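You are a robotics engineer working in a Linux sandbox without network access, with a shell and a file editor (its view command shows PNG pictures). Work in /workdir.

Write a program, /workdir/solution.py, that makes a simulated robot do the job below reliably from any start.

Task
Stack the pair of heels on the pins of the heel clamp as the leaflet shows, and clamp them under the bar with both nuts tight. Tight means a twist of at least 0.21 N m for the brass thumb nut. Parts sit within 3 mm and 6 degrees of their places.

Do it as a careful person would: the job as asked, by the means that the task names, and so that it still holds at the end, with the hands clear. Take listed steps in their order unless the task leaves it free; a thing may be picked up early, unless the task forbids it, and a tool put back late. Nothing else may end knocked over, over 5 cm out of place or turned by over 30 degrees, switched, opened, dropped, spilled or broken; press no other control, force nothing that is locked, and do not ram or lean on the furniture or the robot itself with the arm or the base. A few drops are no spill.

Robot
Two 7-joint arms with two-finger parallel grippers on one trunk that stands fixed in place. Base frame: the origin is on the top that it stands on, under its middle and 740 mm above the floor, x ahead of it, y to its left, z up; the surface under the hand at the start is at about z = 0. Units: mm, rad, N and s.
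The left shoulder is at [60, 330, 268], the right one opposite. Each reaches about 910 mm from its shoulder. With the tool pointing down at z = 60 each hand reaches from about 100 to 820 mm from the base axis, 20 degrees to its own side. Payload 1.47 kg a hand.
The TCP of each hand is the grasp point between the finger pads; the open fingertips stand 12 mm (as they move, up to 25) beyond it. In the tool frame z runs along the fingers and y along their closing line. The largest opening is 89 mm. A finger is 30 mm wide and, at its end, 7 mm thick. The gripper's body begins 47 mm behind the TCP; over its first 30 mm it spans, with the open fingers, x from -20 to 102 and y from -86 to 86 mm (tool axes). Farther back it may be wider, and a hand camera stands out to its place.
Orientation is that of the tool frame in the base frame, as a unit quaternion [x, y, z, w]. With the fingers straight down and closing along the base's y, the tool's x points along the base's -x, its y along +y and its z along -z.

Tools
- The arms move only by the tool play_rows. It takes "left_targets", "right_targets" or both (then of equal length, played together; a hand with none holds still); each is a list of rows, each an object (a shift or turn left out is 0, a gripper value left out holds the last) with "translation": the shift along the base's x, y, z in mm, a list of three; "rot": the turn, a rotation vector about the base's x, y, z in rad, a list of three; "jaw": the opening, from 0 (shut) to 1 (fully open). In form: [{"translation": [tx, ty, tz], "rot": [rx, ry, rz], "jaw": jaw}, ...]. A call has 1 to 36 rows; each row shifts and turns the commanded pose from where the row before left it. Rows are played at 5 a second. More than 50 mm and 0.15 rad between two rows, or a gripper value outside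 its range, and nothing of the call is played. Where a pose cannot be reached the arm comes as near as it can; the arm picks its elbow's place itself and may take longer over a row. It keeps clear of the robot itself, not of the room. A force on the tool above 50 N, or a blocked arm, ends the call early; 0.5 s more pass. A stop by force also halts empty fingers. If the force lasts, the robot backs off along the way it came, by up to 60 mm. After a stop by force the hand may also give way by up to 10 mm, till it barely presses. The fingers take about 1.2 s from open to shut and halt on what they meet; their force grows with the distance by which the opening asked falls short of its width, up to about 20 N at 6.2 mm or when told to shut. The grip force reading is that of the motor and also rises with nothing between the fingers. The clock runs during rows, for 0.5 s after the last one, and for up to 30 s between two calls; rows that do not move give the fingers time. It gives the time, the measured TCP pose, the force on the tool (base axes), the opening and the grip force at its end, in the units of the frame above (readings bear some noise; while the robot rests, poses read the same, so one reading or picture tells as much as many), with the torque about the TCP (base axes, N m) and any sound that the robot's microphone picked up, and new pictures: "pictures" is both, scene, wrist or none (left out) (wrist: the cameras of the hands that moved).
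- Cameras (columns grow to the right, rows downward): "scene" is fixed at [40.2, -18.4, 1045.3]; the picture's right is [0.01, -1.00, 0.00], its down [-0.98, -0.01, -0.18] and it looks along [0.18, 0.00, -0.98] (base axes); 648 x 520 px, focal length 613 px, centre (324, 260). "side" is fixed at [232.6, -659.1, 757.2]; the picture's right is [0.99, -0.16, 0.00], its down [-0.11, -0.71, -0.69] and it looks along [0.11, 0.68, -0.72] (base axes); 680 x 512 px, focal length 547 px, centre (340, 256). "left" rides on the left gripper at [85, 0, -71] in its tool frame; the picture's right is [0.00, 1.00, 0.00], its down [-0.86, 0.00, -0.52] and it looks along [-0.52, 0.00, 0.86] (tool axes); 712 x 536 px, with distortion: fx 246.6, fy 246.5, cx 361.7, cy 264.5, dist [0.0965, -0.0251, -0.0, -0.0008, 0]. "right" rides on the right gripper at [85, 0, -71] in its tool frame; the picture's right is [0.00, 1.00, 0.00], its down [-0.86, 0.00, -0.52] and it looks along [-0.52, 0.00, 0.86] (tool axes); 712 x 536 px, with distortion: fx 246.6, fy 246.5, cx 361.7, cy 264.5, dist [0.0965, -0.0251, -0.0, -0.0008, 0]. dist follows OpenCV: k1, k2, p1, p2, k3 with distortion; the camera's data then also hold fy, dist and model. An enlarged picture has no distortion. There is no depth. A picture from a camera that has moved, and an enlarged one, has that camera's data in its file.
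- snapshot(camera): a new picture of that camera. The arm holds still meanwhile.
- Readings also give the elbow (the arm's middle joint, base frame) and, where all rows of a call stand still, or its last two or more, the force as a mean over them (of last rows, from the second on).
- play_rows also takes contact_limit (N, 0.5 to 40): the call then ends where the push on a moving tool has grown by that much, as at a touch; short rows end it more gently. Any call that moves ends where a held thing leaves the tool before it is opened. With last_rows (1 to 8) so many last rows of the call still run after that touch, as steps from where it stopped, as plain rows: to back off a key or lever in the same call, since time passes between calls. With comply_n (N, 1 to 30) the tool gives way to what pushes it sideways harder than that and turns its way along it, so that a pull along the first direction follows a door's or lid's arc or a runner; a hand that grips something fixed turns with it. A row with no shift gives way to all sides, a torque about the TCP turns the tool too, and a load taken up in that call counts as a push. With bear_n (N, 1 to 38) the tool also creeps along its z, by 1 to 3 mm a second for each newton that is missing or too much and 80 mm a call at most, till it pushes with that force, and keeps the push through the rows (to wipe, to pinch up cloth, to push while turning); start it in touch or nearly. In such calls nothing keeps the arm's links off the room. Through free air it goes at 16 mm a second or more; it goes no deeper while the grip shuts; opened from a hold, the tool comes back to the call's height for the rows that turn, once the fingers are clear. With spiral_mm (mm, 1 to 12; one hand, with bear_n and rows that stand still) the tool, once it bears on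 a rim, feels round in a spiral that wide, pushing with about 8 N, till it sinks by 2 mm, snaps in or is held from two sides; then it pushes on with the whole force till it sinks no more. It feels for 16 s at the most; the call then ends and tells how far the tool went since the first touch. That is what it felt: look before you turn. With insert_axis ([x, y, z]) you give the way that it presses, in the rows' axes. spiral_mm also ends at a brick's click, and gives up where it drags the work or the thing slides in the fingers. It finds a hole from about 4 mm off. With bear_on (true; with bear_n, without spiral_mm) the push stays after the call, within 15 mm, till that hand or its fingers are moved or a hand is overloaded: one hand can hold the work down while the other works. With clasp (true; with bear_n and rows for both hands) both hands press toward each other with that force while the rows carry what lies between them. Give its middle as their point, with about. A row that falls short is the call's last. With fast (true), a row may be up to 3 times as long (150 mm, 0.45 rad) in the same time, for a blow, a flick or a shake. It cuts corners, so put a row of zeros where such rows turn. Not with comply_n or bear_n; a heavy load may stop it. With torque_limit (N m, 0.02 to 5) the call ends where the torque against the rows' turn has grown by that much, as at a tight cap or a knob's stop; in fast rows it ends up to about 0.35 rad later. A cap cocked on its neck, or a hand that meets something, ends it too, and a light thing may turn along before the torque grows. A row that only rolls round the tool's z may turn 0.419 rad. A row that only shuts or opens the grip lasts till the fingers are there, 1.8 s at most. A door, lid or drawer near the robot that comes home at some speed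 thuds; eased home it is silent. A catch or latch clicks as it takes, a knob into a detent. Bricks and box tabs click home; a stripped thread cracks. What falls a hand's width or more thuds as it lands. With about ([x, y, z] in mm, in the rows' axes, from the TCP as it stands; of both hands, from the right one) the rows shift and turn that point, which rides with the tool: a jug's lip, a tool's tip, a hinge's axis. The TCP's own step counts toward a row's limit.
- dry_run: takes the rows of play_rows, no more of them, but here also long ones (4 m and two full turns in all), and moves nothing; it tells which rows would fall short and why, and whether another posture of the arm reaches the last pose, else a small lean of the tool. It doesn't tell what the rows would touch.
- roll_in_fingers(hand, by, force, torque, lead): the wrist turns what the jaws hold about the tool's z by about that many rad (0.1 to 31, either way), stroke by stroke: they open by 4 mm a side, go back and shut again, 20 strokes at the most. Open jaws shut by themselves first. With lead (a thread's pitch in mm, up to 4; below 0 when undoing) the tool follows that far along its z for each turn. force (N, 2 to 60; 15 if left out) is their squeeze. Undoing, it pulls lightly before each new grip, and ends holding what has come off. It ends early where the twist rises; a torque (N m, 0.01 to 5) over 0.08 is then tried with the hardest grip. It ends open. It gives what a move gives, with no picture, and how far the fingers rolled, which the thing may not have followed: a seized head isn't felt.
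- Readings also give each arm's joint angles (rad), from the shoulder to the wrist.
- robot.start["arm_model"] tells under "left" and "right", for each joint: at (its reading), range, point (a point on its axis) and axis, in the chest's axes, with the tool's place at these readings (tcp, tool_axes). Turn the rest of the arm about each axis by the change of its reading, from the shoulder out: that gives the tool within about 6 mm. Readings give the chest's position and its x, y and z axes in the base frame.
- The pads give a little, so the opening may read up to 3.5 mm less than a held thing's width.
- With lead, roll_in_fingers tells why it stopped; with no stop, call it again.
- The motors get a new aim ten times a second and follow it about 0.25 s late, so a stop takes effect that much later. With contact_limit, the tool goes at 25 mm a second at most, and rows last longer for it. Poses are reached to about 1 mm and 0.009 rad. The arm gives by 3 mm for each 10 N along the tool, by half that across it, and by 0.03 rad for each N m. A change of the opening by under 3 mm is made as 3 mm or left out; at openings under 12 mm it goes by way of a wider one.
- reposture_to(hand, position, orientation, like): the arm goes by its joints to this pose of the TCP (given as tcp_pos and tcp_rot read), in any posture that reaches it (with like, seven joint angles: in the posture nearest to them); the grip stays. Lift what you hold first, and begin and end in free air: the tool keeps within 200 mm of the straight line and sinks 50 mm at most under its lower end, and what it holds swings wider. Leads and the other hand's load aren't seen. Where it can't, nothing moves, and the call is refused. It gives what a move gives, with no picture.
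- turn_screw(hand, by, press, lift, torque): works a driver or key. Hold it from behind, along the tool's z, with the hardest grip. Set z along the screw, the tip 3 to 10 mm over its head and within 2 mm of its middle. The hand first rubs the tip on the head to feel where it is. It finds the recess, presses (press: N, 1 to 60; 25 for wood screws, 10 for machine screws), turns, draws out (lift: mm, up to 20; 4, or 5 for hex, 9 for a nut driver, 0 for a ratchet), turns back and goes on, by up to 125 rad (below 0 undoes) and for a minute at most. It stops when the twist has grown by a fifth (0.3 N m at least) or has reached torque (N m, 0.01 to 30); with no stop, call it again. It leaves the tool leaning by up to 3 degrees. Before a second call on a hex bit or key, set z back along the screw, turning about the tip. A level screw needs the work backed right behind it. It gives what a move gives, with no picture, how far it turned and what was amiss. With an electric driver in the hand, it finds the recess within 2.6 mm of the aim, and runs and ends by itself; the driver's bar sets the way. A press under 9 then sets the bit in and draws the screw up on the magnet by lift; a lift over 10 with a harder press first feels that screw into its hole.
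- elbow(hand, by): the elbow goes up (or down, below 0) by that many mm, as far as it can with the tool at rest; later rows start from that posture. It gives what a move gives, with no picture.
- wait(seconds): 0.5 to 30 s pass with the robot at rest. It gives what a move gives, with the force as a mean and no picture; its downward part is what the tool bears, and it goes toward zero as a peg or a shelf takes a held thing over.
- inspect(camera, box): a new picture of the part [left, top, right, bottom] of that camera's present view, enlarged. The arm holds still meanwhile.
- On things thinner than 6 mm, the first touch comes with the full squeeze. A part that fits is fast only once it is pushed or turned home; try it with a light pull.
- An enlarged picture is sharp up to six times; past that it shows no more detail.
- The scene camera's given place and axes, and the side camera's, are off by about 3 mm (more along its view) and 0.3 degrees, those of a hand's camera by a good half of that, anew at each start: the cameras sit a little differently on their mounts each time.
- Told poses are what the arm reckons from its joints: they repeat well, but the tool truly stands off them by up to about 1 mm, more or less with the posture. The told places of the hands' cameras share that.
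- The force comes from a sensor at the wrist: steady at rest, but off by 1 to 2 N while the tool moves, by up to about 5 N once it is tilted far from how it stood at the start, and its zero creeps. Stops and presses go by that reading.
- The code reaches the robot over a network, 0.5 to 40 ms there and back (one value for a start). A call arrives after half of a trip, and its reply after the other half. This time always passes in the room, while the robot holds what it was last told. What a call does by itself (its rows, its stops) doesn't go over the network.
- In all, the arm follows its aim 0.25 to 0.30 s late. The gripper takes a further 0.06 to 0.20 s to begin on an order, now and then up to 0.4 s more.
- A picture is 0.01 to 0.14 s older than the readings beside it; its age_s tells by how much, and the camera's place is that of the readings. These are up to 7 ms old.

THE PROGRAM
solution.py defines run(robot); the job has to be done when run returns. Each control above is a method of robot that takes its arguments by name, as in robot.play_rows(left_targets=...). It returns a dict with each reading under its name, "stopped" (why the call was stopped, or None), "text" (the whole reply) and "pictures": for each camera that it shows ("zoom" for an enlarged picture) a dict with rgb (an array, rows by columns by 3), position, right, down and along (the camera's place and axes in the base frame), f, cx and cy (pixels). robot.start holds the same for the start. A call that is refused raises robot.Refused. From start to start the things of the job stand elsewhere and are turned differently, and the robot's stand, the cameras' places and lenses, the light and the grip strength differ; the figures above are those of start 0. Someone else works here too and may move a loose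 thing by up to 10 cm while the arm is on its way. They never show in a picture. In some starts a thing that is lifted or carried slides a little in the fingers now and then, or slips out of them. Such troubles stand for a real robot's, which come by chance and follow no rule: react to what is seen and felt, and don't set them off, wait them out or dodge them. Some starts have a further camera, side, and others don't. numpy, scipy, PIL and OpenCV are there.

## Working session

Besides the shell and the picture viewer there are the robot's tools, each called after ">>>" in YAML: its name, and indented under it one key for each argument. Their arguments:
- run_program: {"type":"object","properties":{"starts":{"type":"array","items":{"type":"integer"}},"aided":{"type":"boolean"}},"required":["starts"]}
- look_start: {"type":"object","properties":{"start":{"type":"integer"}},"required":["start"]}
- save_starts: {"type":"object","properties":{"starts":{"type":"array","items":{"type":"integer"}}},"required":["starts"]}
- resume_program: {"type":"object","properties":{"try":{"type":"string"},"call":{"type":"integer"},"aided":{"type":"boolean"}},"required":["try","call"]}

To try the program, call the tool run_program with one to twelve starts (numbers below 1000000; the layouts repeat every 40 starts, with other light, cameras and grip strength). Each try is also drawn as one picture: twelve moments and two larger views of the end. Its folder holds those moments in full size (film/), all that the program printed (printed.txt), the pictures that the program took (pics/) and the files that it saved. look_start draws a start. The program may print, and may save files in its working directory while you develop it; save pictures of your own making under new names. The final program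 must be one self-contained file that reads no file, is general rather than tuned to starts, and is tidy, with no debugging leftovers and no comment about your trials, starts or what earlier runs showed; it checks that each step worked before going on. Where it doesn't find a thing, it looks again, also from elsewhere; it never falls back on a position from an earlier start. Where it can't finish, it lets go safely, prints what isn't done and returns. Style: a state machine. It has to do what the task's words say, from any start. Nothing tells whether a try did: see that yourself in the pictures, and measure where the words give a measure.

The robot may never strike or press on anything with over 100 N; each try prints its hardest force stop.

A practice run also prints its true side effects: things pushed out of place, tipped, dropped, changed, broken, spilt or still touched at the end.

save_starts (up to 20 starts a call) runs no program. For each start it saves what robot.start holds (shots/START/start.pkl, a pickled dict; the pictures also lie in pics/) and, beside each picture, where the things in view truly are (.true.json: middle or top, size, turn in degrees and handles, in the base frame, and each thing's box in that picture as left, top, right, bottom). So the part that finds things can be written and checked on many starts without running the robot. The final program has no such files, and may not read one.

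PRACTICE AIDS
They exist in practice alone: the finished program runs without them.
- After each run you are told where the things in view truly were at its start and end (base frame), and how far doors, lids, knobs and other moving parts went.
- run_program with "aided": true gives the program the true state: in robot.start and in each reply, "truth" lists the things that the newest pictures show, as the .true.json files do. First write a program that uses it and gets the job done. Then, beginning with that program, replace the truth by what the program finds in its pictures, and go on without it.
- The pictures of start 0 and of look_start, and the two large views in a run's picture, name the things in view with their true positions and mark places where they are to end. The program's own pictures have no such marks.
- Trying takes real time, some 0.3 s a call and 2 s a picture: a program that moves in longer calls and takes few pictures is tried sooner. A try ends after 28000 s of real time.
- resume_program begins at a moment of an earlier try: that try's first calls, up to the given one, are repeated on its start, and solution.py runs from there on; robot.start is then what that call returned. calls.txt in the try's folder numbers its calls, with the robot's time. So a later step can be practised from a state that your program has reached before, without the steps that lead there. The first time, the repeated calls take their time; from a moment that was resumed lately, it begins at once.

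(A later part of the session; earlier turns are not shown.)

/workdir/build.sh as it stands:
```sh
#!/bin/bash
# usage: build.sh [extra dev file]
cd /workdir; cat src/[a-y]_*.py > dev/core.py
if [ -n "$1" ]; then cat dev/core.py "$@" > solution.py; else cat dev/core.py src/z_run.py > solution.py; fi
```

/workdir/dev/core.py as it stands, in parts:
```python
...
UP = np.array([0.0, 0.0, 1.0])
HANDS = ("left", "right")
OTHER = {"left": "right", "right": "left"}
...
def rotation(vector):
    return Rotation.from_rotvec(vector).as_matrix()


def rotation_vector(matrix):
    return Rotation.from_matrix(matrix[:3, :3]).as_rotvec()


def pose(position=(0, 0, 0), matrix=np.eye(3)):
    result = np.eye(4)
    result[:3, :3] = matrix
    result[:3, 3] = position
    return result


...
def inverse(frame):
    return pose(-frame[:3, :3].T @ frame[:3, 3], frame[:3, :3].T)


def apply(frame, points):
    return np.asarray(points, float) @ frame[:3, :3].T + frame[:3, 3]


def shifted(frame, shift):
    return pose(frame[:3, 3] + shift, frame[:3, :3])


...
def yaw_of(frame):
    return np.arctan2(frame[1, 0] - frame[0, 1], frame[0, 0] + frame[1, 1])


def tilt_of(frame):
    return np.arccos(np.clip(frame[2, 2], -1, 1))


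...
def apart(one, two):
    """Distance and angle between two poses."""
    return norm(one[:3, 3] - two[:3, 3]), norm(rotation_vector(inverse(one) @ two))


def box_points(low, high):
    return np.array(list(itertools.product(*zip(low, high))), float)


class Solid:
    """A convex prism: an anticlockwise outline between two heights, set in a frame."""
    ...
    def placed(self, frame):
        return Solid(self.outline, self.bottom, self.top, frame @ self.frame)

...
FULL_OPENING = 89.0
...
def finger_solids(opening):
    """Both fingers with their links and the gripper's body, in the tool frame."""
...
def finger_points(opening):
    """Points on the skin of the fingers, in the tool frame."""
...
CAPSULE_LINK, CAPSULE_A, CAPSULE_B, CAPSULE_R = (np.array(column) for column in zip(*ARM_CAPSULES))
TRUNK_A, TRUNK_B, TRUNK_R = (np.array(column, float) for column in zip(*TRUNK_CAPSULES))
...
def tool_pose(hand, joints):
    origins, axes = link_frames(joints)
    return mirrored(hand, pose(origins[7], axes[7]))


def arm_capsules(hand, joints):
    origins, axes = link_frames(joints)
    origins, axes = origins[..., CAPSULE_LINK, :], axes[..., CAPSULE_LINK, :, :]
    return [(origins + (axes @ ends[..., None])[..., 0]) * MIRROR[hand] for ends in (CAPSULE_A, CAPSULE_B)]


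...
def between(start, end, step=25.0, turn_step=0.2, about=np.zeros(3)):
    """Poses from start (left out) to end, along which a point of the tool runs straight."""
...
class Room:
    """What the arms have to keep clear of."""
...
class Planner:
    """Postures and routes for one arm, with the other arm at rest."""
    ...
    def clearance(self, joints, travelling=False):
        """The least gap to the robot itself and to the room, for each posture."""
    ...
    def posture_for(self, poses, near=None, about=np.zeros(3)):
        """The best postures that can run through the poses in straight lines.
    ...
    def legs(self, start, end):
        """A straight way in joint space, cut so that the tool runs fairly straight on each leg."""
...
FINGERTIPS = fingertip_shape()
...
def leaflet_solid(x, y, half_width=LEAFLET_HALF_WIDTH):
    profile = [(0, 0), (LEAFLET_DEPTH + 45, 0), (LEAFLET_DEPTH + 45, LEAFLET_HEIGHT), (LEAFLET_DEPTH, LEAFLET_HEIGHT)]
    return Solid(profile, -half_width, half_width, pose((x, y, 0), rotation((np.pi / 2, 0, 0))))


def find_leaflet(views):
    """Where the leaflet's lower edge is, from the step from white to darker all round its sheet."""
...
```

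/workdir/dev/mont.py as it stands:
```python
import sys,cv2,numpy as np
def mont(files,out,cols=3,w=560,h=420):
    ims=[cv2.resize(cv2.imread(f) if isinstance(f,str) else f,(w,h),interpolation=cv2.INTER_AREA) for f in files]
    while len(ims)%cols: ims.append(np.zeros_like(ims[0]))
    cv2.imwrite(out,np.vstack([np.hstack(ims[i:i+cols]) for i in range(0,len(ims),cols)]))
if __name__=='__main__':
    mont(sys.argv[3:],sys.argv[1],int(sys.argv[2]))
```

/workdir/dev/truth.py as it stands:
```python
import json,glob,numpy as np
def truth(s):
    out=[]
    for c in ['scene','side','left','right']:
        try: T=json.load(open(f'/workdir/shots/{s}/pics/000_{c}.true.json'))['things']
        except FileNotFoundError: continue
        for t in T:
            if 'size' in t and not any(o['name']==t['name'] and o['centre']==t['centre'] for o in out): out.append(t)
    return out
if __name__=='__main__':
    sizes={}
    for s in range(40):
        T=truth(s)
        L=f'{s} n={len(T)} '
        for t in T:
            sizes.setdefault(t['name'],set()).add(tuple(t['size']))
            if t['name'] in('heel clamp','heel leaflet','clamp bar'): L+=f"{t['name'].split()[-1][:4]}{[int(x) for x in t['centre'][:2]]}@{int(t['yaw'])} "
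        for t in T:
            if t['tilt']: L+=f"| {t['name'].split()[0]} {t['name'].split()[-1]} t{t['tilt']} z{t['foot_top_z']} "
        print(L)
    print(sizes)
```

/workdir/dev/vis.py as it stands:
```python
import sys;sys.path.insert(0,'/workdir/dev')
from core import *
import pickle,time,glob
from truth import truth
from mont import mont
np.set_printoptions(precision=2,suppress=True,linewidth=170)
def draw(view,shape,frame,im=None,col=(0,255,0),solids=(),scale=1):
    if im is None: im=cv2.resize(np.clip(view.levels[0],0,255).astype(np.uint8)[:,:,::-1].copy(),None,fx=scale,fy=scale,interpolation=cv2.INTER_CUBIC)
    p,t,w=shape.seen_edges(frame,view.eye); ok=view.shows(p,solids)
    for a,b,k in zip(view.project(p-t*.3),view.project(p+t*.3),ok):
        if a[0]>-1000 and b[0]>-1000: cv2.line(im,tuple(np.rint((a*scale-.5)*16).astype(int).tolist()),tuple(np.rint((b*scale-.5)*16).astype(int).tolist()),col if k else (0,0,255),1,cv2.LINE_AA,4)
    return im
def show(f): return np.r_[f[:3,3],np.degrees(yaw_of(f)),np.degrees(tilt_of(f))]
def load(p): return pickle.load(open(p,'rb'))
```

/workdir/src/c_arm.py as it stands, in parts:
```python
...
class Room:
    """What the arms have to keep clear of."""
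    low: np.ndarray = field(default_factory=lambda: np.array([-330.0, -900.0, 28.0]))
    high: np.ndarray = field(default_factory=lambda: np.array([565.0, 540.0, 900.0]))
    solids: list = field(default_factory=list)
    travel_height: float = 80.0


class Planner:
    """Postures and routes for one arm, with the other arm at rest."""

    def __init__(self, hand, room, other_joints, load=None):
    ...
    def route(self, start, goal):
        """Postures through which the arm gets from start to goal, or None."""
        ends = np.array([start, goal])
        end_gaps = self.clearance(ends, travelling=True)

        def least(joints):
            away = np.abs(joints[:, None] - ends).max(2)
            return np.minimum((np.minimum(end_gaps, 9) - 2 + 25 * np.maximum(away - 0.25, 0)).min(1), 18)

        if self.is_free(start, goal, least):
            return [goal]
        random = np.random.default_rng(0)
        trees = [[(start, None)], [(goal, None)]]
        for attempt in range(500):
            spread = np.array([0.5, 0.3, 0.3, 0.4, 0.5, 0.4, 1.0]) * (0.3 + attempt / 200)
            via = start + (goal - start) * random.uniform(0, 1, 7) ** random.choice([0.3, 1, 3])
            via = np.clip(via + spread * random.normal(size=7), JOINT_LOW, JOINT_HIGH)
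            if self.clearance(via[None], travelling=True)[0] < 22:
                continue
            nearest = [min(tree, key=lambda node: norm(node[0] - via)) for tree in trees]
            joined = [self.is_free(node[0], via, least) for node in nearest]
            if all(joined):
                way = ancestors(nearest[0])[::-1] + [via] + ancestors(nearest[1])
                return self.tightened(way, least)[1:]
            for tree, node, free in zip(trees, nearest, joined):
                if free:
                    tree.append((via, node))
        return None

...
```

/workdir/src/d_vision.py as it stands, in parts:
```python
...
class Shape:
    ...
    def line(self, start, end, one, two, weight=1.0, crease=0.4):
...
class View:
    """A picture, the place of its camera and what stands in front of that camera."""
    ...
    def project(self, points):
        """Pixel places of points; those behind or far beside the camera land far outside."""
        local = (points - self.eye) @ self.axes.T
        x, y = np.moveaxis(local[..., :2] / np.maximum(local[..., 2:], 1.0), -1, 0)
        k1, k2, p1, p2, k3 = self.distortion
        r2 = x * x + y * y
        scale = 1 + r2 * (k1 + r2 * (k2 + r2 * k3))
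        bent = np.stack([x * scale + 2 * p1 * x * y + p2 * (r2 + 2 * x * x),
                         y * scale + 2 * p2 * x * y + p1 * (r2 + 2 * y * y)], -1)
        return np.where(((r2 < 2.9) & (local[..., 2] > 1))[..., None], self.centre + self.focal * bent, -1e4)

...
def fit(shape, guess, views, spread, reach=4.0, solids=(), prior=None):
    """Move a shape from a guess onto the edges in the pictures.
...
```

```bash
cd /workdir; cat > src/f_arms.py <<'E'


# --------------------------------------------------------------------------- the robot

class Setback(Exception):
    """A step did not go as it should have."""


# Upper arm upright, forearm raised, and the shoulder's bulge turned to the back.
PARKED = np.array([1.2, 0.0, -1.25, 1.3, 0.0, 1.85, -1.5])


def pointing_down(position, heading=0.0, lean=0.0):
    """A tool pose with the camera toward a heading, leaning about the fingers' closing line."""
    return pose(position, rotation(UP * heading) @ np.diag([1.0, -1.0, -1.0]) @ rotation((0, lean, 0)))


class Arms:
    """The robot's controls and cameras in terms of poses."""

    def __init__(self, robot):
        self.robot = robot
        self.readings = dict(robot.start)
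        self.room = Room()
        self.loads = {hand: None for hand in HANDS}
        self.camera_shifts = {hand: np.zeros(3) for hand in HANDS}
        self.mounts = {hand: (View(robot.start["pictures"][hand]), self.tool(hand)) for hand in HANDS}

    def call(self, control, **arguments):
        try:
            reply = getattr(self.robot, control)(**arguments)
        except self.robot.Refused as refusal:
            raise Setback(f"{control} was refused: {refusal}") from refusal
        self.readings.update(reply)
        return reply

    def tool(self, hand):
        return pose(self.readings[hand + "_tcp_pos"], Rotation.from_quat(self.readings[hand + "_tcp_rot"]).as_matrix())

    def joints(self, hand):
        return np.array(self.readings[hand + "_joint angles"], float)

    def opening(self, hand):
        return float(self.readings[hand + "_opening"])

    def force(self, hand):
        return np.array(self.readings[hand + "_wrist_force"], float)

    def play(self, hand, poses, opening=None, **limits):
        """Run the tool through poses, one a row.  Gives why it stopped early, or None."""
        rows = []
        for one, two in zip([self.tool(hand)] + poses, poses):
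            rows.append({"translation": (two[:3, 3] - one[:3, 3]).tolist(),
                         "rot": rotation_vector(two @ inverse(one)).tolist()})
            if opening is not None:
                rows[-1]["jaw"] = float(np.clip(opening / FULL_OPENING, 0, 1))
        for first in range(0, len(rows), 36):
            stopped = self.call("play_rows", **{hand + "_targets": rows[first:first + 36]}, **limits)["stopped"]
            if stopped:
                return stopped
        return None

    def move(self, hand, target, step=30.0, about=np.zeros(3), opening=None):
        """Go straight through free air."""
        stopped = self.play(hand, between(self.tool(hand), target, step, 0.13, about), opening)
        if stopped or apart(self.tool(hand), target)[0] > 4:
            raise Setback(f"the {hand} hand did not get where it should ({stopped})")

    def grip(self, hand, opening):
        self.play(hand, [self.tool(hand)], opening)

    def planner(self, hand, other_joints=PARKED):
        return Planner(hand, self.room, other_joints, self.loads[hand])

    def is_parked(self, hand):
        return np.abs(self.joints(hand) - PARKED).max() < 0.15

    def rise(self, hand):
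        """Lift the hand and its load straight up to the height at which they may travel."""
        points = finger_points(self.opening(hand))
        if self.loads[hand] is not None:
            points = np.vstack([points, self.loads[hand]])
        lacking = self.room.travel_height + 10 - apply(self.tool(hand), points)[:, 2].min()
        if lacking > 5:
            self.move(hand, shifted(self.tool(hand), UP * lacking), 20.0)

    def travel(self, hand, goal):
        """Take an arm to a posture by a clear route."""
        self.rise(hand)
        planner = self.planner(hand, self.joints(OTHER[hand]))
        route = planner.route(self.joints(hand), goal)
        if route is None:
            raise Setback(f"there is no clear way for the {hand} arm")
        for posture in route:
            for leg in planner.legs(self.joints(hand), posture):
                tool = tool_pose(hand, leg)
                reply = self.call("reposture_to", hand=hand, position=tool[:3, 3].tolist(), like=leg.tolist(),
                                  orientation=Rotation.from_matrix(tool[:3, :3]).as_quat().tolist())
                if reply["stopped"] or apart(self.tool(hand), tool)[0] > 8:
                    raise Setback(f"the {hand} arm was stopped on its way ({reply['stopped']})")

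    def park(self, hand):
        if not self.is_parked(hand):
            self.travel(hand, PARKED)

    def go(self, hand, posture):
        """Send one arm to work, with the other out of its way."""
        self.park(OTHER[hand])
        self.travel(hand, posture)

    def viewed(self, camera, picture):
        """A picture just taken, with the robot and the room as what may hide things in it."""
        a, b, radii = [TRUNK_A[:3]], [TRUNK_B[:3]], [TRUNK_R[:3]]
        for hand in HANDS:
            kept = CAPSULE_LINK < (5 if hand == camera else 8)
            for column, values in zip((a, b, radii), (*arm_capsules(hand, self.joints(hand)), CAPSULE_R)):
                column.append(values[kept])
        shift, solids = np.zeros(3), list(self.room.solids)
        if camera in HANDS:
            tool = self.tool(camera)
            shift = tool[:3, :3] @ self.camera_shifts[camera]
            solids += [solid.placed(tool) for solid in finger_solids(self.opening(camera))]
        return View(picture, shift, solids, [np.concatenate(column) for column in (a, b, radii)])

    def snapshot(self, camera):
        return self.viewed(camera, self.call("snapshot", camera=camera)["pictures"][camera])

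    def look(self, hand, points):
        """An enlarged picture of some points from a hand's camera."""
        lens, tool = self.mounts[hand]
        places = np.clip(lens.project(apply(tool @ inverse(self.tool(hand)), points)), 0, lens.size)
        low, high = places.min(0), places.max(0)
        size = lens.size * np.clip(((high - low + 10) / lens.size).max(), 1 / 6, 1)
        corner = np.clip((low + high - size) / 2, 0, lens.size - size)
        box = [int(value) for value in (*corner, *(corner + size))]
        return self.viewed(hand, self.call("inspect", camera=hand, box=box)["pictures"]["zoom"])

    def calibrate(self, hand):
        """Find how a hand's camera sits on its mount, from where it sees the open fingertips."""
        if self.opening(hand) < FULL_OPENING - 1:
            self.grip(hand, FULL_OPENING)
        tool = self.tool(hand)
        view = self.look(hand, apply(tool, FINGERTIPS.edges[:, 0] * 1.15))
        view.solids = []
        found = fit(FINGERTIPS, tool, [view], (2.5, 2.5, 2.5, 0.002, 0.002, 0.003), 5.0)
        if found.support > 0.7:
            self.camera_shifts[hand] -= apply(inverse(tool), found.frame[:3, 3])
        return found.support > 0.7
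E
python3 - <<'E'
import re
p='/workdir/src/d_vision.py';s=open(p).read()
s=s.replace('''        bent = np.stack([x * scale + 2 * p1 * x * y + p2 * (r2 + 2 * x * x),
                         y * scale + 2 * p2 * x * y + p1 * (r2 + 2 * y * y)], -1)
        return np.where(((r2 < 2.9) & (local[..., 2] > 1))[..., None], self.centre + self.focal * bent, -1e4)''',
'''        bent = np.stack([x * scale + 2 * p1 * x * y + p2 * (r2 + 2 * x * x),
                         y * scale + 2 * p2 * x * y + p1 * (r2 + 2 * y * y)], -1)
        return np.clip(self.centre + self.focal * bent, -1e4, 1e4)''')
s=s.replace('''        r2 = x * x + y * y
''','''        r2 = np.minimum(x * x + y * y, 2.9)
''')
s=s.replace('"""Pixel places of points; those behind or far beside the camera land far outside."""','"""Pixel places of points; those behind the camera land far outside the picture."""')
open(p,'w').write(s)
E
cat > dev/rec.py <<'E'


import pickle as _pk, time as _tm
np.set_printoptions(precision=2,suppress=True,linewidth=170)
_LOG=open('log.txt','w')
def P(*a): print(*a,file=_LOG,flush=True)
def show(f): return np.r_[f[:3,3],np.degrees(yaw_of(f)),np.degrees(tilt_of(f))]
_N=[0]
_viewed=Arms.viewed
def _rec(self,camera,picture):
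    v=_viewed(self,camera,picture);_N[0]+=1;v.n=_N[0]
    pic=dict(picture);pic['rgb']=cv2.imencode('.png',pic['rgb'])[1]
    _pk.dump(dict(camera=camera,pic=pic,shift=v.eye-picture['position'],solids=[(s.outline,s.bottom,s.top,s.frame) for s in v.solids],capsules=v.capsules,tool=self.tool(camera) if camera in HANDS else None,opening=self.opening(camera) if camera in HANDS else None),open(f'v{v.n:03d}.pkl','wb'))
    return v
Arms.viewed=_rec
E
cat >> dev/vis.py <<'E'
def getview(path):
    d=load(path);pic=d['pic'];pic['rgb']=cv2.imdecode(pic['rgb'],1)
    v=View(pic,d['shift'],[Solid(*s) for s in d['solids']],d['capsules']);v.tool=d['tool'];v.camera=d['camera'];v.opening=d['opening'];v.rgb=pic['rgb'];return v
E
cat > dev/p1.py <<'E'
def run(robot):
    A=Arms(robot)
    place=find_leaflet([A.viewed(c,p) for c,p in robot.start['pictures'].items()])[0];A.room.solids=[leaflet_solid(*place)]
    for h in HANDS: P(h,A.calibrate(h),A.camera_shifts[h])
    for h,y in (('left',330),('left',0),('right',-330)):
        y+=place[1]
        if y<-60:h='right'
        o=A.planner(h).posture_for([pointing_down((280,y,300))],A.joints(h))
        P(h,y,len(o),o and o[0])
        A.go(h,o[0][1]);P(A.readings['time_s'],A.joints(h),A.joints(OTHER[h]))
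        A.look(h,box_points((60,y-230,0),(480,y+230,0)));A.snapshot(h)
    A.park(h);A.snapshot('scene')
    # small moves
    A.go(h,A.planner(h).posture_for([pointing_down((280,-200,200))],A.joints(h))[0][1])
    for d in ([0,0,-40],[.3,0,0],[.3,0,0],[0,1,0],[0,0,0],[0,0,.5],[20,0,0],[0,0,0],[0,0,-10],[0,-30,0],[0,0,0]):
        t=A.tool(h);A.play(h,between(t,shifted(t,d)));P(d,A.tool(h)[:3,3]-t[:3,3]-d,rotation_vector(A.tool(h)@inverse(t))*1000,A.readings['time_s'])
    P(A.readings['text'])
E
./build.sh dev/rec.py dev/p1.py; python3 - <<'E'
import sys;sys.path.insert(0,'/workdir/dev')
from vis import *
print(tool_pose('right',PARKED));a,b=arm_capsules('right',PARKED);print(np.maximum(a,b).max(0),np.minimum(a,b)[CAPSULE_LINK>3].min(0))
R=Room();R.solids=[leaflet_solid(400,0,1000)]
for s in range(40):
    st=load(f'shots/{s}/start.pkl');q={h:np.array(st[h+'_joint angles']) for h in HANDS}
    r=[Planner(h,R,q[OTHER[h]]).route(q[h],PARKED) for h in HANDS]
    print(s,[x and len(x) for x in r],[round(Planner(h,R,q[OTHER[h]]).clearance(q[h][None],True)[0]) for h in HANDS],end='|')
E
```

```text
[[   0.12    0.99   -0.01  495.16]
 [   0.99   -0.12    0.   -351.78]
 [  -0.     -0.01   -1.    479.66]
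 [   0.      0.      0.      1.  ]]
[ 570.05 -263.49  751.65] [ 109.14 -410.    477.31]
0 [1, 2] [-29, 97]|1 [2, 2] [114, 110]|2 [2, 2] [113, 90]|3 [2, 2] [113, 104]|4 [2, 2] [42, 132]|5 [2, 2] [111, 129]|6 [2, 2] [-29, 40]|7 [2, 2] [-20, -12]|8 [2, 1] [118, 89]|9 [2, 2] [40, 145]|10 [2, 2] [39, 124]|11 [2, 2] [41, 123]|12 [2, 1] [39, 77]|13 [2, 2] [117, 139]|14 [2, 2] [116, 121]|15 [2, 2] [41, 60]|16 [2, 1] [40, 90]|17 [1, 2] [-38, 113]|18 [1, 2] [-54, 52]|19 [2, 2] [39, 88]|20 [2, 2] [-43, 42]|21 [2, 2] [103, 50]|22 [1, 2] [-57, 17]|23 [2, 2] [26, -24]|24 [1, 2] [6, 122]|25 [2, 3] [40, 48]|26 [1, 2] [-7, 43]|27 [2, 2] [112, 150]|28 [2, 2] [112, 117]|29 [2, 2] [116, 108]|30 [1, 2] [-67, 122]|31 [2, 1] [60, 102]|32 [2, 2] [42, 103]|33 [2, 2] [47, 114]|34 [2, 2] [40, 102]|35 [2, 1] [39, 90]|36 [2, 1] [39, 90]|37 [1, 2] [-5, 43]|38 [2, 1] [45, 89]|39 [2, 2] [38, 90]|
```

```bash
cd /workdir; sed -i 's/^PARKED = .*/PARKED = np.array([1.2, 0.0, -1.25, 1.3, 0.0, 1.25, 0.0])/' src/f_arms.py
python3 - <<'E'
p='/workdir/src/f_arms.py';s=open(p).read()
s=s.replace('''        self.loads = {hand: None for hand in HANDS}
''','''        self.room.take_in(np.vstack(arm_capsules("left", self.joints("left"))), 60.0)
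        self.loads = {hand: None for hand in HANDS}
''')
open(p,'w').write(s)
p='/workdir/src/c_arm.py';s=open(p).read()
s=s.replace('''    travel_height: float = 80.0
''','''    travel_height: float = 80.0

    def take_in(self, points, margin):
        """Widen the room to the left, to places that are known to be free."""
        self.high[1] = max(self.high[1], points[:, 1].max() + margin)
''')
open(p,'w').write(s)
E
./build.sh dev/rec.py dev/p1.py; python3 - <<'E'
import sys;sys.path.insert(0,'/workdir/dev')
from vis import *
print(tool_pose('right',PARKED));a,b=arm_capsules('right',PARKED);print(np.maximum(a,b).max(0),np.minimum(a,b)[CAPSULE_LINK>3].min(0))
for s in range(40):
    R=Room();R.solids=[leaflet_solid(400,0,1000)]
    st=load(f'shots/{s}/start.pkl');q={h:np.array(st[h+'_joint angles']) for h in HANDS};R.take_in(np.vstack(arm_capsules('left',q['left'])),60)
    r=[Planner(h,R,q[OTHER[h]]).route(q[h],PARKED) for h in HANDS]
    print(s,[x and len(x) for x in r],[round(Planner(h,R,q[OTHER[h]]).clearance(q[h][None],True)[0]) for h in HANDS],round(R.high[1]-[t for t in truth(s) if 'leaf' in t['name']][0]['centre'][1]),end='|')
E
```

```text
[[   0.83   -0.05    0.56  621.92]
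 [  -0.04   -1.     -0.03 -358.12]
 [   0.56    0.     -0.83  564.65]
 [   0.      0.      0.      1.  ]]
[ 651.82 -281.76  790.43] [ 109.14 -431.58  561.  ]
0 [1, 2] [22, 97] 582|1 [2, 1] [114, 110] 737|2 [2, 1] [113, 90] 832|3 [2, 1] [113, 104] 830|4 [2, 1] [42, 132] 830|5 [2, 1] [111, 129] 845|6 [1, 2] [55, 40] 520|7 [1, 2] [22, -12] 572|8 [2, 1] [118, 89] 795|9 [2, 1] [40, 145] 837|10 [2, 1] [39, 124] 730|11 [2, 1] [41, 123] 819|12 [2, 1] [39, 77] 830|13 [2, 1] [117, 139] 830|14 [2, 1] [116, 121] 731|15 [2, 1] [41, 60] 730|16 [2, 1] [40, 90] 788|17 [1, 2] [22, 113] 598|18 [1, 2] [22, 52] 573|19 [2, 1] [39, 88] 780|20 [1, 2] [55, 42] 528|21 [1, 2] [103, 50] 530|22 [1, 2] [22, 17] 595|23 [2, 2] [26, -24] 530|24 [1, 2] [22, 122] 546|25 [2, 1] [40, 48] 730|26 [1, 2] [22, 43] 559|27 [2, 1] [112, 150] 830|28 [2, 1] [112, 117] 729|29 [2, 1] [116, 108] 830|30 [1, 2] [22, 122] 619|31 [2, 1] [60, 102] 630|32 [2, 1] [42, 103] 730|33 [2, 1] [47, 114] 730|34 [2, 1] [40, 102] 903|35 [2, 1] [39, 90] 880|36 [2, 1] [39, 90] 785|37 [1, 2] [22, 43] 557|38 [2, 1] [45, 89] 791|39 [2, 1] [38, 90] 842|
```

>>> run_program:
  starts: [9,22,31,38,14,29]

```text
start 9: the program crashed; ended at 7 s after 3 calls; force stops 1, the hardest at 50 N; side effects: none; picture: runs/008_start9/film.png
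truly, at the start (base frame, mm): heel clamp middle [294.0, -311.0, 32.0], turned -2.0 degrees; wide heel lift middle [237.0, -191.0, 4.0], turned -123.0 degrees; wide heel lift middle [426.0, 33.0, 10.0], turned -64.0 degrees; medium heel lift middle [384.0, -89.0, 12.0], turned -94.0 degrees; medium heel lift middle [271.0, 33.0, 12.0], turned -138.0 degrees; narrow heel lift middle [295.0, -90.0, 12.0], turned -86.0 degrees; narrow heel lift middle [166.0, -7.0, 11.0], turned 69.0 degrees; rubber heel tip middle [154.0, -419.0, 4.0], turned -60.0 degrees; rubber heel tip middle [265.0, -514.0, 12.0], turned 19.0 degrees; clamp bar middle [167.0, -598.0, 13.0], turned -10.0 degrees; brass thumb nut middle [444.0, -592.0, 14.0], turned 99.0 degrees; brass thumb nut middle [410.0, -541.0, 17.0], turned 172.0 degrees; clamp parts board middle [293.0, -530.0, 4.0], turned -90.0 degrees; lift board middle [295.0, -44.0, 4.0], turned -89.0 degrees; heel leaflet middle [545.0, -297.0, 133.0], turned -90.0 degrees
truly, at the end (base frame, mm): heel clamp middle [294.0, -311.0, 32.0], turned -2.0 degrees; wide heel lift middle [237.0, -191.0, 4.0], turned -123.0 degrees; wide heel lift middle [426.0, 33.0, 10.0], turned -64.0 degrees; medium heel lift middle [384.0, -89.0, 12.0], turned -94.0 degrees; medium heel lift middle [271.0, 33.0, 12.0], turned -138.0 degrees; narrow heel lift middle [295.0, -90.0, 12.0], turned -86.0 degrees; narrow heel lift middle [166.0, -7.0, 11.0], turned 69.0 degrees; rubber heel tip middle [154.0, -419.0, 4.0], turned -60.0 degrees; rubber heel tip middle [265.0, -514.0, 12.0], turned 19.0 degrees; clamp bar middle [167.0, -598.0, 13.0], turned -10.0 degrees; brass thumb nut middle [444.0, -592.0, 14.0], turned 99.0 degrees; brass thumb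 nut middle [410.0, -541.0, 17.0], turned 172.0 degrees; lift board middle [295.0, -44.0, 4.0], turned -89.0 degrees; heel leaflet middle [545.0, -297.0, 133.0], turned -90.0 degrees
Traceback (most recent call last):
  File "solution.py", line 997, in run
    A.go(h,o[0][1]);P(A.readings['time_s'],A.joints(h),A.joints(OTHER[h]))
    ~~~~^^^^^^^^^^^
  File "solution.py", line 932, in go
    self.park(OTHER[hand])
    ~~~~~~~~~^^^^^^^^^^^^^
  File "solution.py", line 928, in park
    self.travel(hand, PARKED)
    ~~~~~~~~~~~^^^^^^^^^^^^^^
  File "solution.py", line 924, in travel
    raise Setback(f"the {hand} arm was stopped on its way ({reply['stopped']})")
<run_path>.Setback: the right arm was stopped on its way (stopped (right hand): the force on the tool passed its limit at 50 N (the readings are from after the stop); the commanded pose is now the measured one)

start 22: the program crashed; ended at 8 s after 4 calls; force stops 1, the hardest at 72 N; side effects: none; picture: runs/008_start22/film.png
truly, at the start (base frame, mm): heel clamp middle [201.0, 3.0, 32.0], turned 55.0 degrees; wide heel lift middle [193.0, 192.0, 12.0], turned -6.0 degrees; wide heel lift middle [377.0, 314.0, 12.0], turned -85.0 degrees; medium heel lift middle [374.0, 211.0, 12.0], turned 124.0 degrees; medium heel lift middle [288.0, 311.0, 12.0], turned -96.0 degrees; narrow heel lift middle [289.0, 220.0, 12.0], turned -85.0 degrees; narrow heel lift middle [198.0, 310.0, 12.0], turned -81.0 degrees; rubber heel tip middle [185.0, -217.0, 12.0], turned 151.0 degrees; rubber heel tip middle [271.0, -193.0, 12.0], turned -95.0 degrees; clamp bar middle [293.0, -275.0, 13.0], turned 0.0 degrees; brass thumb nut middle [390.0, -161.0, 17.0], turned 117.0 degrees; brass thumb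 nut middle [432.0, -229.0, 12.0], turned 155.0 degrees; heel leaflet middle [545.0, 24.0, 133.0], turned -90.0 degrees; lift board middle [289.0, 266.0, 4.0], turned -88.0 degrees; clamp parts board middle [293.0, -230.0, 4.0], turned -90.0 degrees
truly, at the end (base frame, mm): heel clamp middle [201.0, 3.0, 32.0], turned 55.0 degrees; wide heel lift middle [193.0, 192.0, 12.0], turned -6.0 degrees; wide heel lift middle [377.0, 314.0, 12.0], turned -85.0 degrees; medium heel lift middle [374.0, 211.0, 12.0], turned 124.0 degrees; medium heel lift middle [288.0, 311.0, 12.0], turned -96.0 degrees; narrow heel lift middle [289.0, 220.0, 12.0], turned -85.0 degrees; narrow heel lift middle [198.0, 310.0, 12.0], turned -81.0 degrees; rubber heel tip middle [185.0, -217.0, 12.0], turned 151.0 degrees; rubber heel tip middle [271.0, -193.0, 12.0], turned -95.0 degrees; clamp bar middle [293.0, -275.0, 13.0], turned 0.0 degrees; brass thumb nut middle [390.0, -161.0, 17.0], turned 117.0 degrees; brass thumb nut middle [432.0, -229.0, 12.0], turned 155.0 degrees; lift board middle [289.0, 266.0, 4.0], turned -88.0 degrees; heel leaflet middle [545.0, 24.0, 133.0], turned -90.0 degrees
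Traceback (most recent call last):
  File "solution.py", line 997, in run
    A.go(h,o[0][1]);P(A.readings['time_s'],A.joints(h),A.joints(OTHER[h]))
    ~~~~^^^^^^^^^^^
  File "solution.py", line 932, in go
    self.park(OTHER[hand])
    ~~~~~~~~~^^^^^^^^^^^^^
  File "solution.py", line 928, in park
    self.travel(hand, PARKED)
    ~~~~~~~~~~~^^^^^^^^^^^^^^
  File "solution.py", line 924, in travel
    raise Setback(f"the {hand} arm was stopped on its way ({reply['stopped']})")
<run_path>.Setback: the right arm was stopped on its way (stopped (right hand): the force on the tool passed its limit at 72 N (the readings are from after the stop); the commanded pose is now the measured one)

start 31: the program crashed; ended at 6 s after 3 calls; force stops 1, the hardest at 51 N; side effects: none; picture: runs/008_start31/film.png
truly, at the start (base frame, mm): heel clamp middle [274.0, -80.0, 32.0], turned 9.0 degrees; wide heel lift middle [200.0, 133.0, 12.0], turned -82.0 degrees; wide heel lift middle [418.0, 226.0, 10.0], turned -149.0 degrees; medium heel lift middle [375.0, 135.0, 12.0], turned -94.0 degrees; medium heel lift middle [285.0, 226.0, 12.0], turned -97.0 degrees; narrow heel lift middle [285.0, 134.0, 12.0], turned -86.0 degrees; narrow heel lift middle [179.0, 214.0, 12.0], turned -173.0 degrees; rubber heel tip middle [150.0, -231.0, 4.0], turned 95.0 degrees; rubber heel tip middle [248.0, -266.0, 12.0], turned 130.0 degrees; clamp bar middle [250.0, -400.0, 13.0], turned -177.0 degrees; brass thumb nut middle [347.0, -321.0, 17.0], turned 99.0 degrees; brass thumb nut middle [324.0, -240.0, 14.0], turned -3.0 degrees; heel leaflet middle [543.0, -90.0, 133.0], turned -90.0 degrees; lift board middle [286.0, 180.0, 4.0], turned -89.0 degrees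; clamp parts board middle [293.0, -330.0, 4.0], turned -90.0 degrees
truly, at the end (base frame, mm): heel clamp middle [274.0, -80.0, 32.0], turned 9.0 degrees; wide heel lift middle [200.0, 133.0, 12.0], turned -82.0 degrees; wide heel lift middle [418.0, 226.0, 10.0], turned -149.0 degrees; medium heel lift middle [375.0, 135.0, 12.0], turned -94.0 degrees; medium heel lift middle [285.0, 226.0, 12.0], turned -97.0 degrees; narrow heel lift middle [285.0, 134.0, 12.0], turned -86.0 degrees; narrow heel lift middle [179.0, 214.0, 12.0], turned -173.0 degrees; rubber heel tip middle [150.0, -231.0, 4.0], turned 95.0 degrees; rubber heel tip middle [248.0, -266.0, 12.0], turned 130.0 degrees; clamp bar middle [250.0, -400.0, 13.0], turned -177.0 degrees; brass thumb nut middle [347.0, -321.0, 17.0], turned 99.0 degrees; brass thumb nut middle [324.0, -240.0, 14.0], turned -3.0 degrees; heel leaflet middle [543.0, -90.0, 133.0], turned -90.0 degrees; lift board middle [286.0, 180.0, 4.0], turned -89.0 degrees
Traceback (most recent call last):
  File "solution.py", line 997, in run
    A.go(h,o[0][1]);P(A.readings['time_s'],A.joints(h),A.joints(OTHER[h]))
    ~~~~^^^^^^^^^^^
  File "solution.py", line 932, in go
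    self.park(OTHER[hand])
    ~~~~~~~~~^^^^^^^^^^^^^
  File "solution.py", line 928, in park
    self.travel(hand, PARKED)
    ~~~~~~~~~~~^^^^^^^^^^^^^^
  File "solution.py", line 924, in travel
    raise Setback(f"the {hand} arm was stopped on its way ({reply['stopped']})")
<run_path>.Setback: the right arm was stopped on its way (stopped (right hand): the force on the tool passed its limit at 51 N (the readings are from after the stop); the commanded pose is now the measured one)

start 38: the program crashed; ended at 8 s after 4 calls; force stops 1, the hardest at 50 N; side effects: none; picture: runs/008_start38/film.png
truly, at the start (base frame, mm): heel clamp middle [261.0, -302.0, 32.0], turned -88.0 degrees; wide heel lift middle [147.0, -164.0, 4.0], turned 63.0 degrees; wide heel lift middle [413.0, 26.0, 12.0], turned -30.0 degrees; medium heel lift middle [378.0, -101.0, 12.0], turned 34.0 degrees; medium heel lift middle [193.0, -50.0, 12.0], turned 171.0 degrees; narrow heel lift middle [298.0, -8.0, 12.0], turned -160.0 degrees; narrow heel lift middle [211.0, 40.0, 12.0], turned -91.0 degrees; rubber heel tip middle [143.0, -463.0, 8.0], turned -92.0 degrees; rubber heel tip middle [271.0, -493.0, 12.0], turned -95.0 degrees; clamp bar middle [349.0, -602.0, 13.0], turned 20.0 degrees; brass thumb nut middle [343.0, -461.0, 17.0], turned 174.0 degrees; brass thumb nut middle [155.0, -572.0, 12.0], turned -124.0 degrees; heel leaflet middle [549.0, -251.0, 133.0], turned -90.0 degrees; lift board middle [293.0, -40.0, 4.0], turned -90.0 degrees; yellow cloth middle [356.0, -779.0, 16.0], its own corners [[312.0, -783.0, 19.0], [338.0, -894.0, 1.0], [311.0, -731.0, 11.0], [391.0, -708.0, 5.0]], 23% lying open
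truly, at the end (base frame, mm): heel clamp middle [261.0, -302.0, 32.0], turned -88.0 degrees; wide heel lift middle [147.0, -164.0, 4.0], turned 63.0 degrees; wide heel lift middle [413.0, 26.0, 12.0], turned -30.0 degrees; medium heel lift middle [378.0, -101.0, 12.0], turned 34.0 degrees; medium heel lift middle [193.0, -50.0, 12.0], turned 171.0 degrees; narrow heel lift middle [298.0, -8.0, 12.0], turned -160.0 degrees; narrow heel lift middle [211.0, 40.0, 12.0], turned -91.0 degrees; rubber heel tip middle [143.0, -463.0, 8.0], turned -92.0 degrees; rubber heel tip middle [271.0, -493.0, 12.0], turned -95.0 degrees; clamp bar middle [349.0, -602.0, 13.0], turned 20.0 degrees; brass thumb nut middle [343.0, -461.0, 17.0], turned 174.0 degrees; brass thumb nut middle [155.0, -572.0, 12.0], turned -124.0 degrees; heel leaflet middle [549.0, -251.0, 133.0], turned -90.0 degrees; lift board middle [293.0, -40.0, 4.0], turned -90.0 degrees
Traceback (most recent call last):
  File "solution.py", line 997, in run
    A.go(h,o[0][1]);P(A.readings['time_s'],A.joints(h),A.joints(OTHER[h]))
    ~~~~^^^^^^^^^^^
  File "solution.py", line 932, in go
    self.park(OTHER[hand])
    ~~~~~~~~~^^^^^^^^^^^^^
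  File "solution.py", line 928, in park
    self.travel(hand, PARKED)
    ~~~~~~~~~~~^^^^^^^^^^^^^^
  File "solution.py", line 924, in travel
    raise Setback(f"the {hand} arm was stopped on its way ({reply['stopped']})")
<run_path>.Setback: the right arm was stopped on its way (stopped (right hand): the force on the tool passed its limit at 50 N (the readings are from after the stop); the commanded pose is now the measured one)

start 14: the program crashed; ended at 7 s after 3 calls; force stops 1, the hardest at 50 N; side effects: none; picture: runs/008_start14/film.png
truly, at the start (base frame, mm): heel clamp middle [204.0, -195.0, 32.0], turned -174.0 degrees; wide heel lift middle [147.0, -1.0, 11.0], turned 52.0 degrees; wide heel lift middle [400.0, 74.0, 12.0], turned 85.0 degrees; medium heel lift middle [367.0, 1.0, 12.0], turned -103.0 degrees; medium heel lift middle [292.0, 103.0, 12.0], turned -106.0 degrees; narrow heel lift middle [285.0, 31.0, 12.0], turned -91.0 degrees; narrow heel lift middle [172.0, 159.0, 12.0], turned -102.0 degrees; rubber heel tip middle [160.0, -302.0, 4.0], turned -168.0 degrees; rubber heel tip middle [266.0, -405.0, 12.0], turned -95.0 degrees; clamp bar middle [223.0, -486.0, 13.0], turned -171.0 degrees; brass thumb nut middle [335.0, -386.0, 17.0], turned -159.0 degrees; brass thumb nut middle [387.0, -473.0, 17.0], turned 62.0 degrees; heel leaflet middle [544.0, -191.0, 133.0], turned -92.0 degrees; clamp parts board middle [288.0, -443.0, 4.0], turned -90.0 degrees; yellow cloth middle [356.0, -679.0, 16.0], its own corners [[312.0, -683.0, 19.0], [338.0, -794.0, 1.0], [311.0, -631.0, 11.0], [391.0, -608.0, 5.0]], 23% lying open; lift board middle [286.0, 58.0, 4.0], turned -98.0 degrees
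truly, at the end (base frame, mm): heel clamp middle [204.0, -195.0, 32.0], turned -174.0 degrees; wide heel lift middle [147.0, -1.0, 11.0], turned 52.0 degrees; wide heel lift middle [400.0, 74.0, 12.0], turned 85.0 degrees; medium heel lift middle [367.0, 1.0, 12.0], turned -103.0 degrees; medium heel lift middle [292.0, 103.0, 12.0], turned -106.0 degrees; narrow heel lift middle [285.0, 31.0, 12.0], turned -91.0 degrees; narrow heel lift middle [172.0, 159.0, 12.0], turned -102.0 degrees; rubber heel tip middle [160.0, -302.0, 4.0], turned -168.0 degrees; rubber heel tip middle [266.0, -405.0, 12.0], turned -95.0 degrees; clamp bar middle [223.0, -486.0, 13.0], turned -171.0 degrees; brass thumb nut middle [335.0, -386.0, 17.0], turned -159.0 degrees; brass thumb nut middle [387.0, -473.0, 17.0], turned 62.0 degrees; heel leaflet middle [544.0, -191.0, 133.0], turned -92.0 degrees; lift board middle [286.0, 58.0, 4.0], turned -98.0 degrees
Traceback (most recent call last):
  File "solution.py", line 997, in run
    A.go(h,o[0][1]);P(A.readings['time_s'],A.joints(h),A.joints(OTHER[h]))
    ~~~~^^^^^^^^^^^
  File "solution.py", line 932, in go
    self.park(OTHER[hand])
    ~~~~~~~~~^^^^^^^^^^^^^
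  File "solution.py", line 928, in park
    self.travel(hand, PARKED)
    ~~~~~~~~~~~^^^^^^^^^^^^^^
  File "solution.py", line 924, in travel
    raise Setback(f"the {hand} arm was stopped on its way ({reply['stopped']})")
<run_path>.Setback: the right arm was stopped on its way (stopped (right hand): the force on the tool passed its limit at 50 N (the readings are from after the stop); the commanded pose is now the measured one)

start 29: the program crashed; ended at 7 s after 3 calls; force stops 1, the hardest at 67 N; side effects: none; picture: runs/008_start29/film.png
truly, at the start (base frame, mm): heel clamp middle [293.0, -251.0, 32.0], turned 165.0 degrees; wide heel lift middle [206.0, -86.0, 12.0], turned -83.0 degrees; wide heel lift middle [432.0, 39.0, 10.0], turned 162.0 degrees; medium heel lift middle [381.0, -86.0, 12.0], turned -95.0 degrees; medium heel lift middle [314.0, 20.0, 12.0], turned 62.0 degrees; narrow heel lift middle [292.0, -86.0, 12.0], turned -87.0 degrees; narrow heel lift middle [207.0, 45.0, 12.0], turned 84.0 degrees; rubber heel tip middle [166.0, -447.0, 10.0], turned 178.0 degrees; rubber heel tip middle [268.0, -511.0, 12.0], turned 53.0 degrees; clamp bar middle [262.0, -610.0, 12.0], turned -14.0 degrees; brass thumb nut middle [349.0, -457.0, 17.0], turned 163.0 degrees; brass thumb nut middle [410.0, -498.0, 17.0], turned 163.0 degrees; heel leaflet middle [543.0, -290.0, 133.0], turned -90.0 degrees; clamp parts board middle [290.0, -530.0, 4.0], turned -90.0 degrees; lift board middle [293.0, -40.0, 4.0], turned -90.0 degrees; yellow cloth middle [357.0, -779.0, 16.0], its own corners [[312.0, -783.0, 19.0], [338.0, -894.0, 1.0], [311.0, -731.0, 11.0], [391.0, -708.0, 5.0]], 23% lying open
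truly, at the end (base frame, mm): heel clamp middle [293.0, -251.0, 32.0], turned 165.0 degrees; wide heel lift middle [206.0, -86.0, 12.0], turned -83.0 degrees; wide heel lift middle [432.0, 39.0, 10.0], turned 162.0 degrees; medium heel lift middle [381.0, -86.0, 12.0], turned -95.0 degrees; medium heel lift middle [314.0, 20.0, 12.0], turned 62.0 degrees; narrow heel lift middle [292.0, -86.0, 12.0], turned -87.0 degrees; narrow heel lift middle [207.0, 45.0, 12.0], turned 84.0 degrees; rubber heel tip middle [166.0, -447.0, 10.0], turned 178.0 degrees; rubber heel tip middle [268.0, -511.0, 12.0], turned 53.0 degrees; clamp bar middle [262.0, -610.0, 12.0], turned -14.0 degrees; brass thumb nut middle [349.0, -457.0, 17.0], turned 163.0 degrees; brass thumb nut middle [410.0, -498.0, 17.0], turned 163.0 degrees; lift board middle [293.0, -40.0, 4.0], turned -90.0 degrees; heel leaflet middle [543.0, -290.0, 133.0], turned -90.0 degrees
Traceback (most recent call last):
  File "solution.py", line 997, in run
    A.go(h,o[0][1]);P(A.readings['time_s'],A.joints(h),A.joints(OTHER[h]))
    ~~~~^^^^^^^^^^^
  File "solution.py", line 932, in go
    self.park(OTHER[hand])
    ~~~~~~~~~^^^^^^^^^^^^^
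  File "solution.py", line 928, in park
    self.travel(hand, PARKED)
    ~~~~~~~~~~~^^^^^^^^^^^^^^
  File "solution.py", line 924, in travel
    raise Setback(f"the {hand} arm was stopped on its way ({reply['stopped']})")
<run_path>.Setback: the right arm was stopped on its way (stopped (right hand): the force on the tool passed its limit at 67 N (the readings are from after the stop); the commanded pose is now the measured one)
```

```bash
cd /workdir; sed -i 's/^PARKED = .*/PARKED = np.array([1.2, 0.0, -1.25, 1.3, 0.0, 2.35, 0.0])/' src/f_arms.py
python3 - <<'E'
p='/workdir/src/c_arm.py';s=open(p).read()
s=s.replace('''        end_gaps = self.clearance(ends, travelling=True)
''','''        end_gaps = self.clearance(ends, travelling=True)
        if end_gaps[1] < 0:
            return None
''')
open(p,'w').write(s)
E
./build.sh dev/rec.py dev/p1.py; python3 - <<'E'
import sys;sys.path.insert(0,'/workdir/dev')
from vis import *
print(tool_pose('right',PARKED));a,b=arm_capsules('right',PARKED);print(np.maximum(a,b).max(0),np.minimum(a,b)[CAPSULE_LINK>3].min(0))
print(Planner('right',Room(),PARKED).clearance(PARKED[None],True))
for s in range(40):
    R=Room();R.solids=[leaflet_solid(400,0,1000)]
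    st=load(f'shots/{s}/start.pkl');q={h:np.array(st[h+'_joint angles']) for h in HANDS};R.take_in(np.vstack(arm_capsules('left',q['left'])),60)
    r=[Planner(h,R,q[OTHER[h]]).route(q[h],PARKED) for h in HANDS]
    print(s,[x and len(x) for x in r],end='|')
E
```

```text
[[   0.87   -0.05   -0.49  367.55]
 [  -0.04   -1.      0.02 -345.39]
 [  -0.49    0.     -0.87  474.54]
 [   0.      0.      0.      1.  ]]
[ 499.79 -271.75  727.29] [ 109.14 -421.56  472.79]
[31.21]
0 [1, 1]|1 [2, 1]|2 [2, 1]|3 [1, 1]|4 [2, 1]|5 [1, 1]|6 [1, 2]|7 [1, 2]|8 [1, 1]|9 [2, 1]|10 [2, 1]|11 [2, 1]|12 [2, 1]|13 [1, 1]|14 [2, 1]|15 [2, 1]|16 [2, 1]|17 [1, 1]|18 [1, 2]|19 [2, 1]|20 [1, 2]|21 [1, 2]|22 [1, 2]|23 [2, 2]|24 [1, 1]|25 [2, 1]|26 [1, 2]|27 [1, 1]|28 [2, 1]|29 [1, 1]|30 [1, 1]|31 [2, 1]|32 [2, 1]|33 [2, 1]|34 [2, 1]|35 [2, 1]|36 [2, 1]|37 [1, 2]|38 [2, 1]|39 [2, 1]|
```

>>> run_program:
  starts: [9,22]

```text
start 9: the program ran to its end; ended at 36 s after 29 calls; force stops 0; side effects: none; picture: runs/009_start9/film.png
truly, at the start (base frame, mm): heel clamp middle [294.0, -311.0, 32.0], turned -2.0 degrees; wide heel lift middle [237.0, -191.0, 4.0], turned -123.0 degrees; wide heel lift middle [426.0, 33.0, 10.0], turned -64.0 degrees; medium heel lift middle [384.0, -89.0, 12.0], turned -94.0 degrees; medium heel lift middle [271.0, 33.0, 12.0], turned -138.0 degrees; narrow heel lift middle [295.0, -90.0, 12.0], turned -86.0 degrees; narrow heel lift middle [166.0, -7.0, 11.0], turned 69.0 degrees; rubber heel tip middle [154.0, -419.0, 4.0], turned -60.0 degrees; rubber heel tip middle [265.0, -514.0, 12.0], turned 19.0 degrees; clamp bar middle [167.0, -598.0, 13.0], turned -10.0 degrees; brass thumb nut middle [444.0, -592.0, 14.0], turned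 99.0 degrees; brass thumb nut middle [410.0, -541.0, 17.0], turned 172.0 degrees; clamp parts board middle [293.0, -530.0, 4.0], turned -90.0 degrees; lift board middle [295.0, -44.0, 4.0], turned -89.0 degrees; heel leaflet middle [545.0, -297.0, 133.0], turned -90.0 degrees
truly, at the end (base frame, mm): heel clamp middle [294.0, -311.0, 32.0], turned -2.0 degrees; wide heel lift middle [237.0, -191.0, 4.0], turned -123.0 degrees; wide heel lift middle [426.0, 33.0, 10.0], turned -64.0 degrees; medium heel lift middle [384.0, -89.0, 12.0], turned -94.0 degrees; medium heel lift middle [271.0, 33.0, 12.0], turned -138.0 degrees; narrow heel lift middle [295.0, -90.0, 12.0], turned -86.0 degrees; narrow heel lift middle [166.0, -7.0, 11.0], turned 69.0 degrees; rubber heel tip middle [154.0, -419.0, 4.0], turned -60.0 degrees; rubber heel tip middle [265.0, -514.0, 12.0], turned 19.0 degrees; clamp bar middle [167.0, -598.0, 13.0], turned -10.0 degrees; brass thumb nut middle [444.0, -592.0, 14.0], turned 99.0 degrees; brass thumb nut middle [410.0, -541.0, 17.0], turned 172.0 degrees; lift board middle [295.0, -44.0, 4.0], turned -89.0 degrees; heel leaflet middle [545.0, -297.0, 133.0], turned -90.0 degrees; clamp parts board middle [293.0, -530.0, 4.0], turned -90.0 degrees

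start 22: the program ran to its end; ended at 34 s after 30 calls; force stops 0; side effects: none; picture: runs/009_start22/film.png
truly, at the start (base frame, mm): heel clamp middle [201.0, 3.0, 32.0], turned 55.0 degrees; wide heel lift middle [193.0, 192.0, 12.0], turned -6.0 degrees; wide heel lift middle [377.0, 314.0, 12.0], turned -85.0 degrees; medium heel lift middle [374.0, 211.0, 12.0], turned 124.0 degrees; medium heel lift middle [288.0, 311.0, 12.0], turned -96.0 degrees; narrow heel lift middle [289.0, 220.0, 12.0], turned -85.0 degrees; narrow heel lift middle [198.0, 310.0, 12.0], turned -81.0 degrees; rubber heel tip middle [185.0, -217.0, 12.0], turned 151.0 degrees; rubber heel tip middle [271.0, -193.0, 12.0], turned -95.0 degrees; clamp bar middle [293.0, -275.0, 13.0], turned 0.0 degrees; brass thumb nut middle [390.0, -161.0, 17.0], turned 117.0 degrees; brass thumb nut middle [432.0, -229.0, 12.0], turned 155.0 degrees; heel leaflet middle [545.0, 24.0, 133.0], turned -90.0 degrees; lift board middle [289.0, 266.0, 4.0], turned -88.0 degrees; clamp parts board middle [293.0, -230.0, 4.0], turned -90.0 degrees
truly, at the end (base frame, mm): heel clamp middle [201.0, 3.0, 32.0], turned 55.0 degrees; wide heel lift middle [193.0, 192.0, 12.0], turned -6.0 degrees; wide heel lift middle [377.0, 314.0, 12.0], turned -85.0 degrees; medium heel lift middle [374.0, 211.0, 12.0], turned 124.0 degrees; medium heel lift middle [288.0, 311.0, 12.0], turned -96.0 degrees; narrow heel lift middle [289.0, 220.0, 12.0], turned -85.0 degrees; narrow heel lift middle [198.0, 310.0, 12.0], turned -81.0 degrees; rubber heel tip middle [185.0, -217.0, 12.0], turned 151.0 degrees; rubber heel tip middle [271.0, -193.0, 12.0], turned -95.0 degrees; clamp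 bar middle [293.0, -275.0, 13.0], turned 0.0 degrees; brass thumb nut middle [390.0, -161.0, 17.0], turned 117.0 degrees; brass thumb nut middle [432.0, -229.0, 12.0], turned 155.0 degrees; clamp parts board middle [293.0, -230.0, 4.0], turned -90.0 degrees; yellow cloth middle [356.0, -479.0, 16.0], its own corners [[312.0, -483.0, 19.0], [338.0, -594.0, 1.0], [311.0, -431.0, 11.0], [391.0, -408.0, 5.0]], 23% lying open; heel leaflet middle [545.0, 24.0, 133.0], turned -90.0 degrees
```

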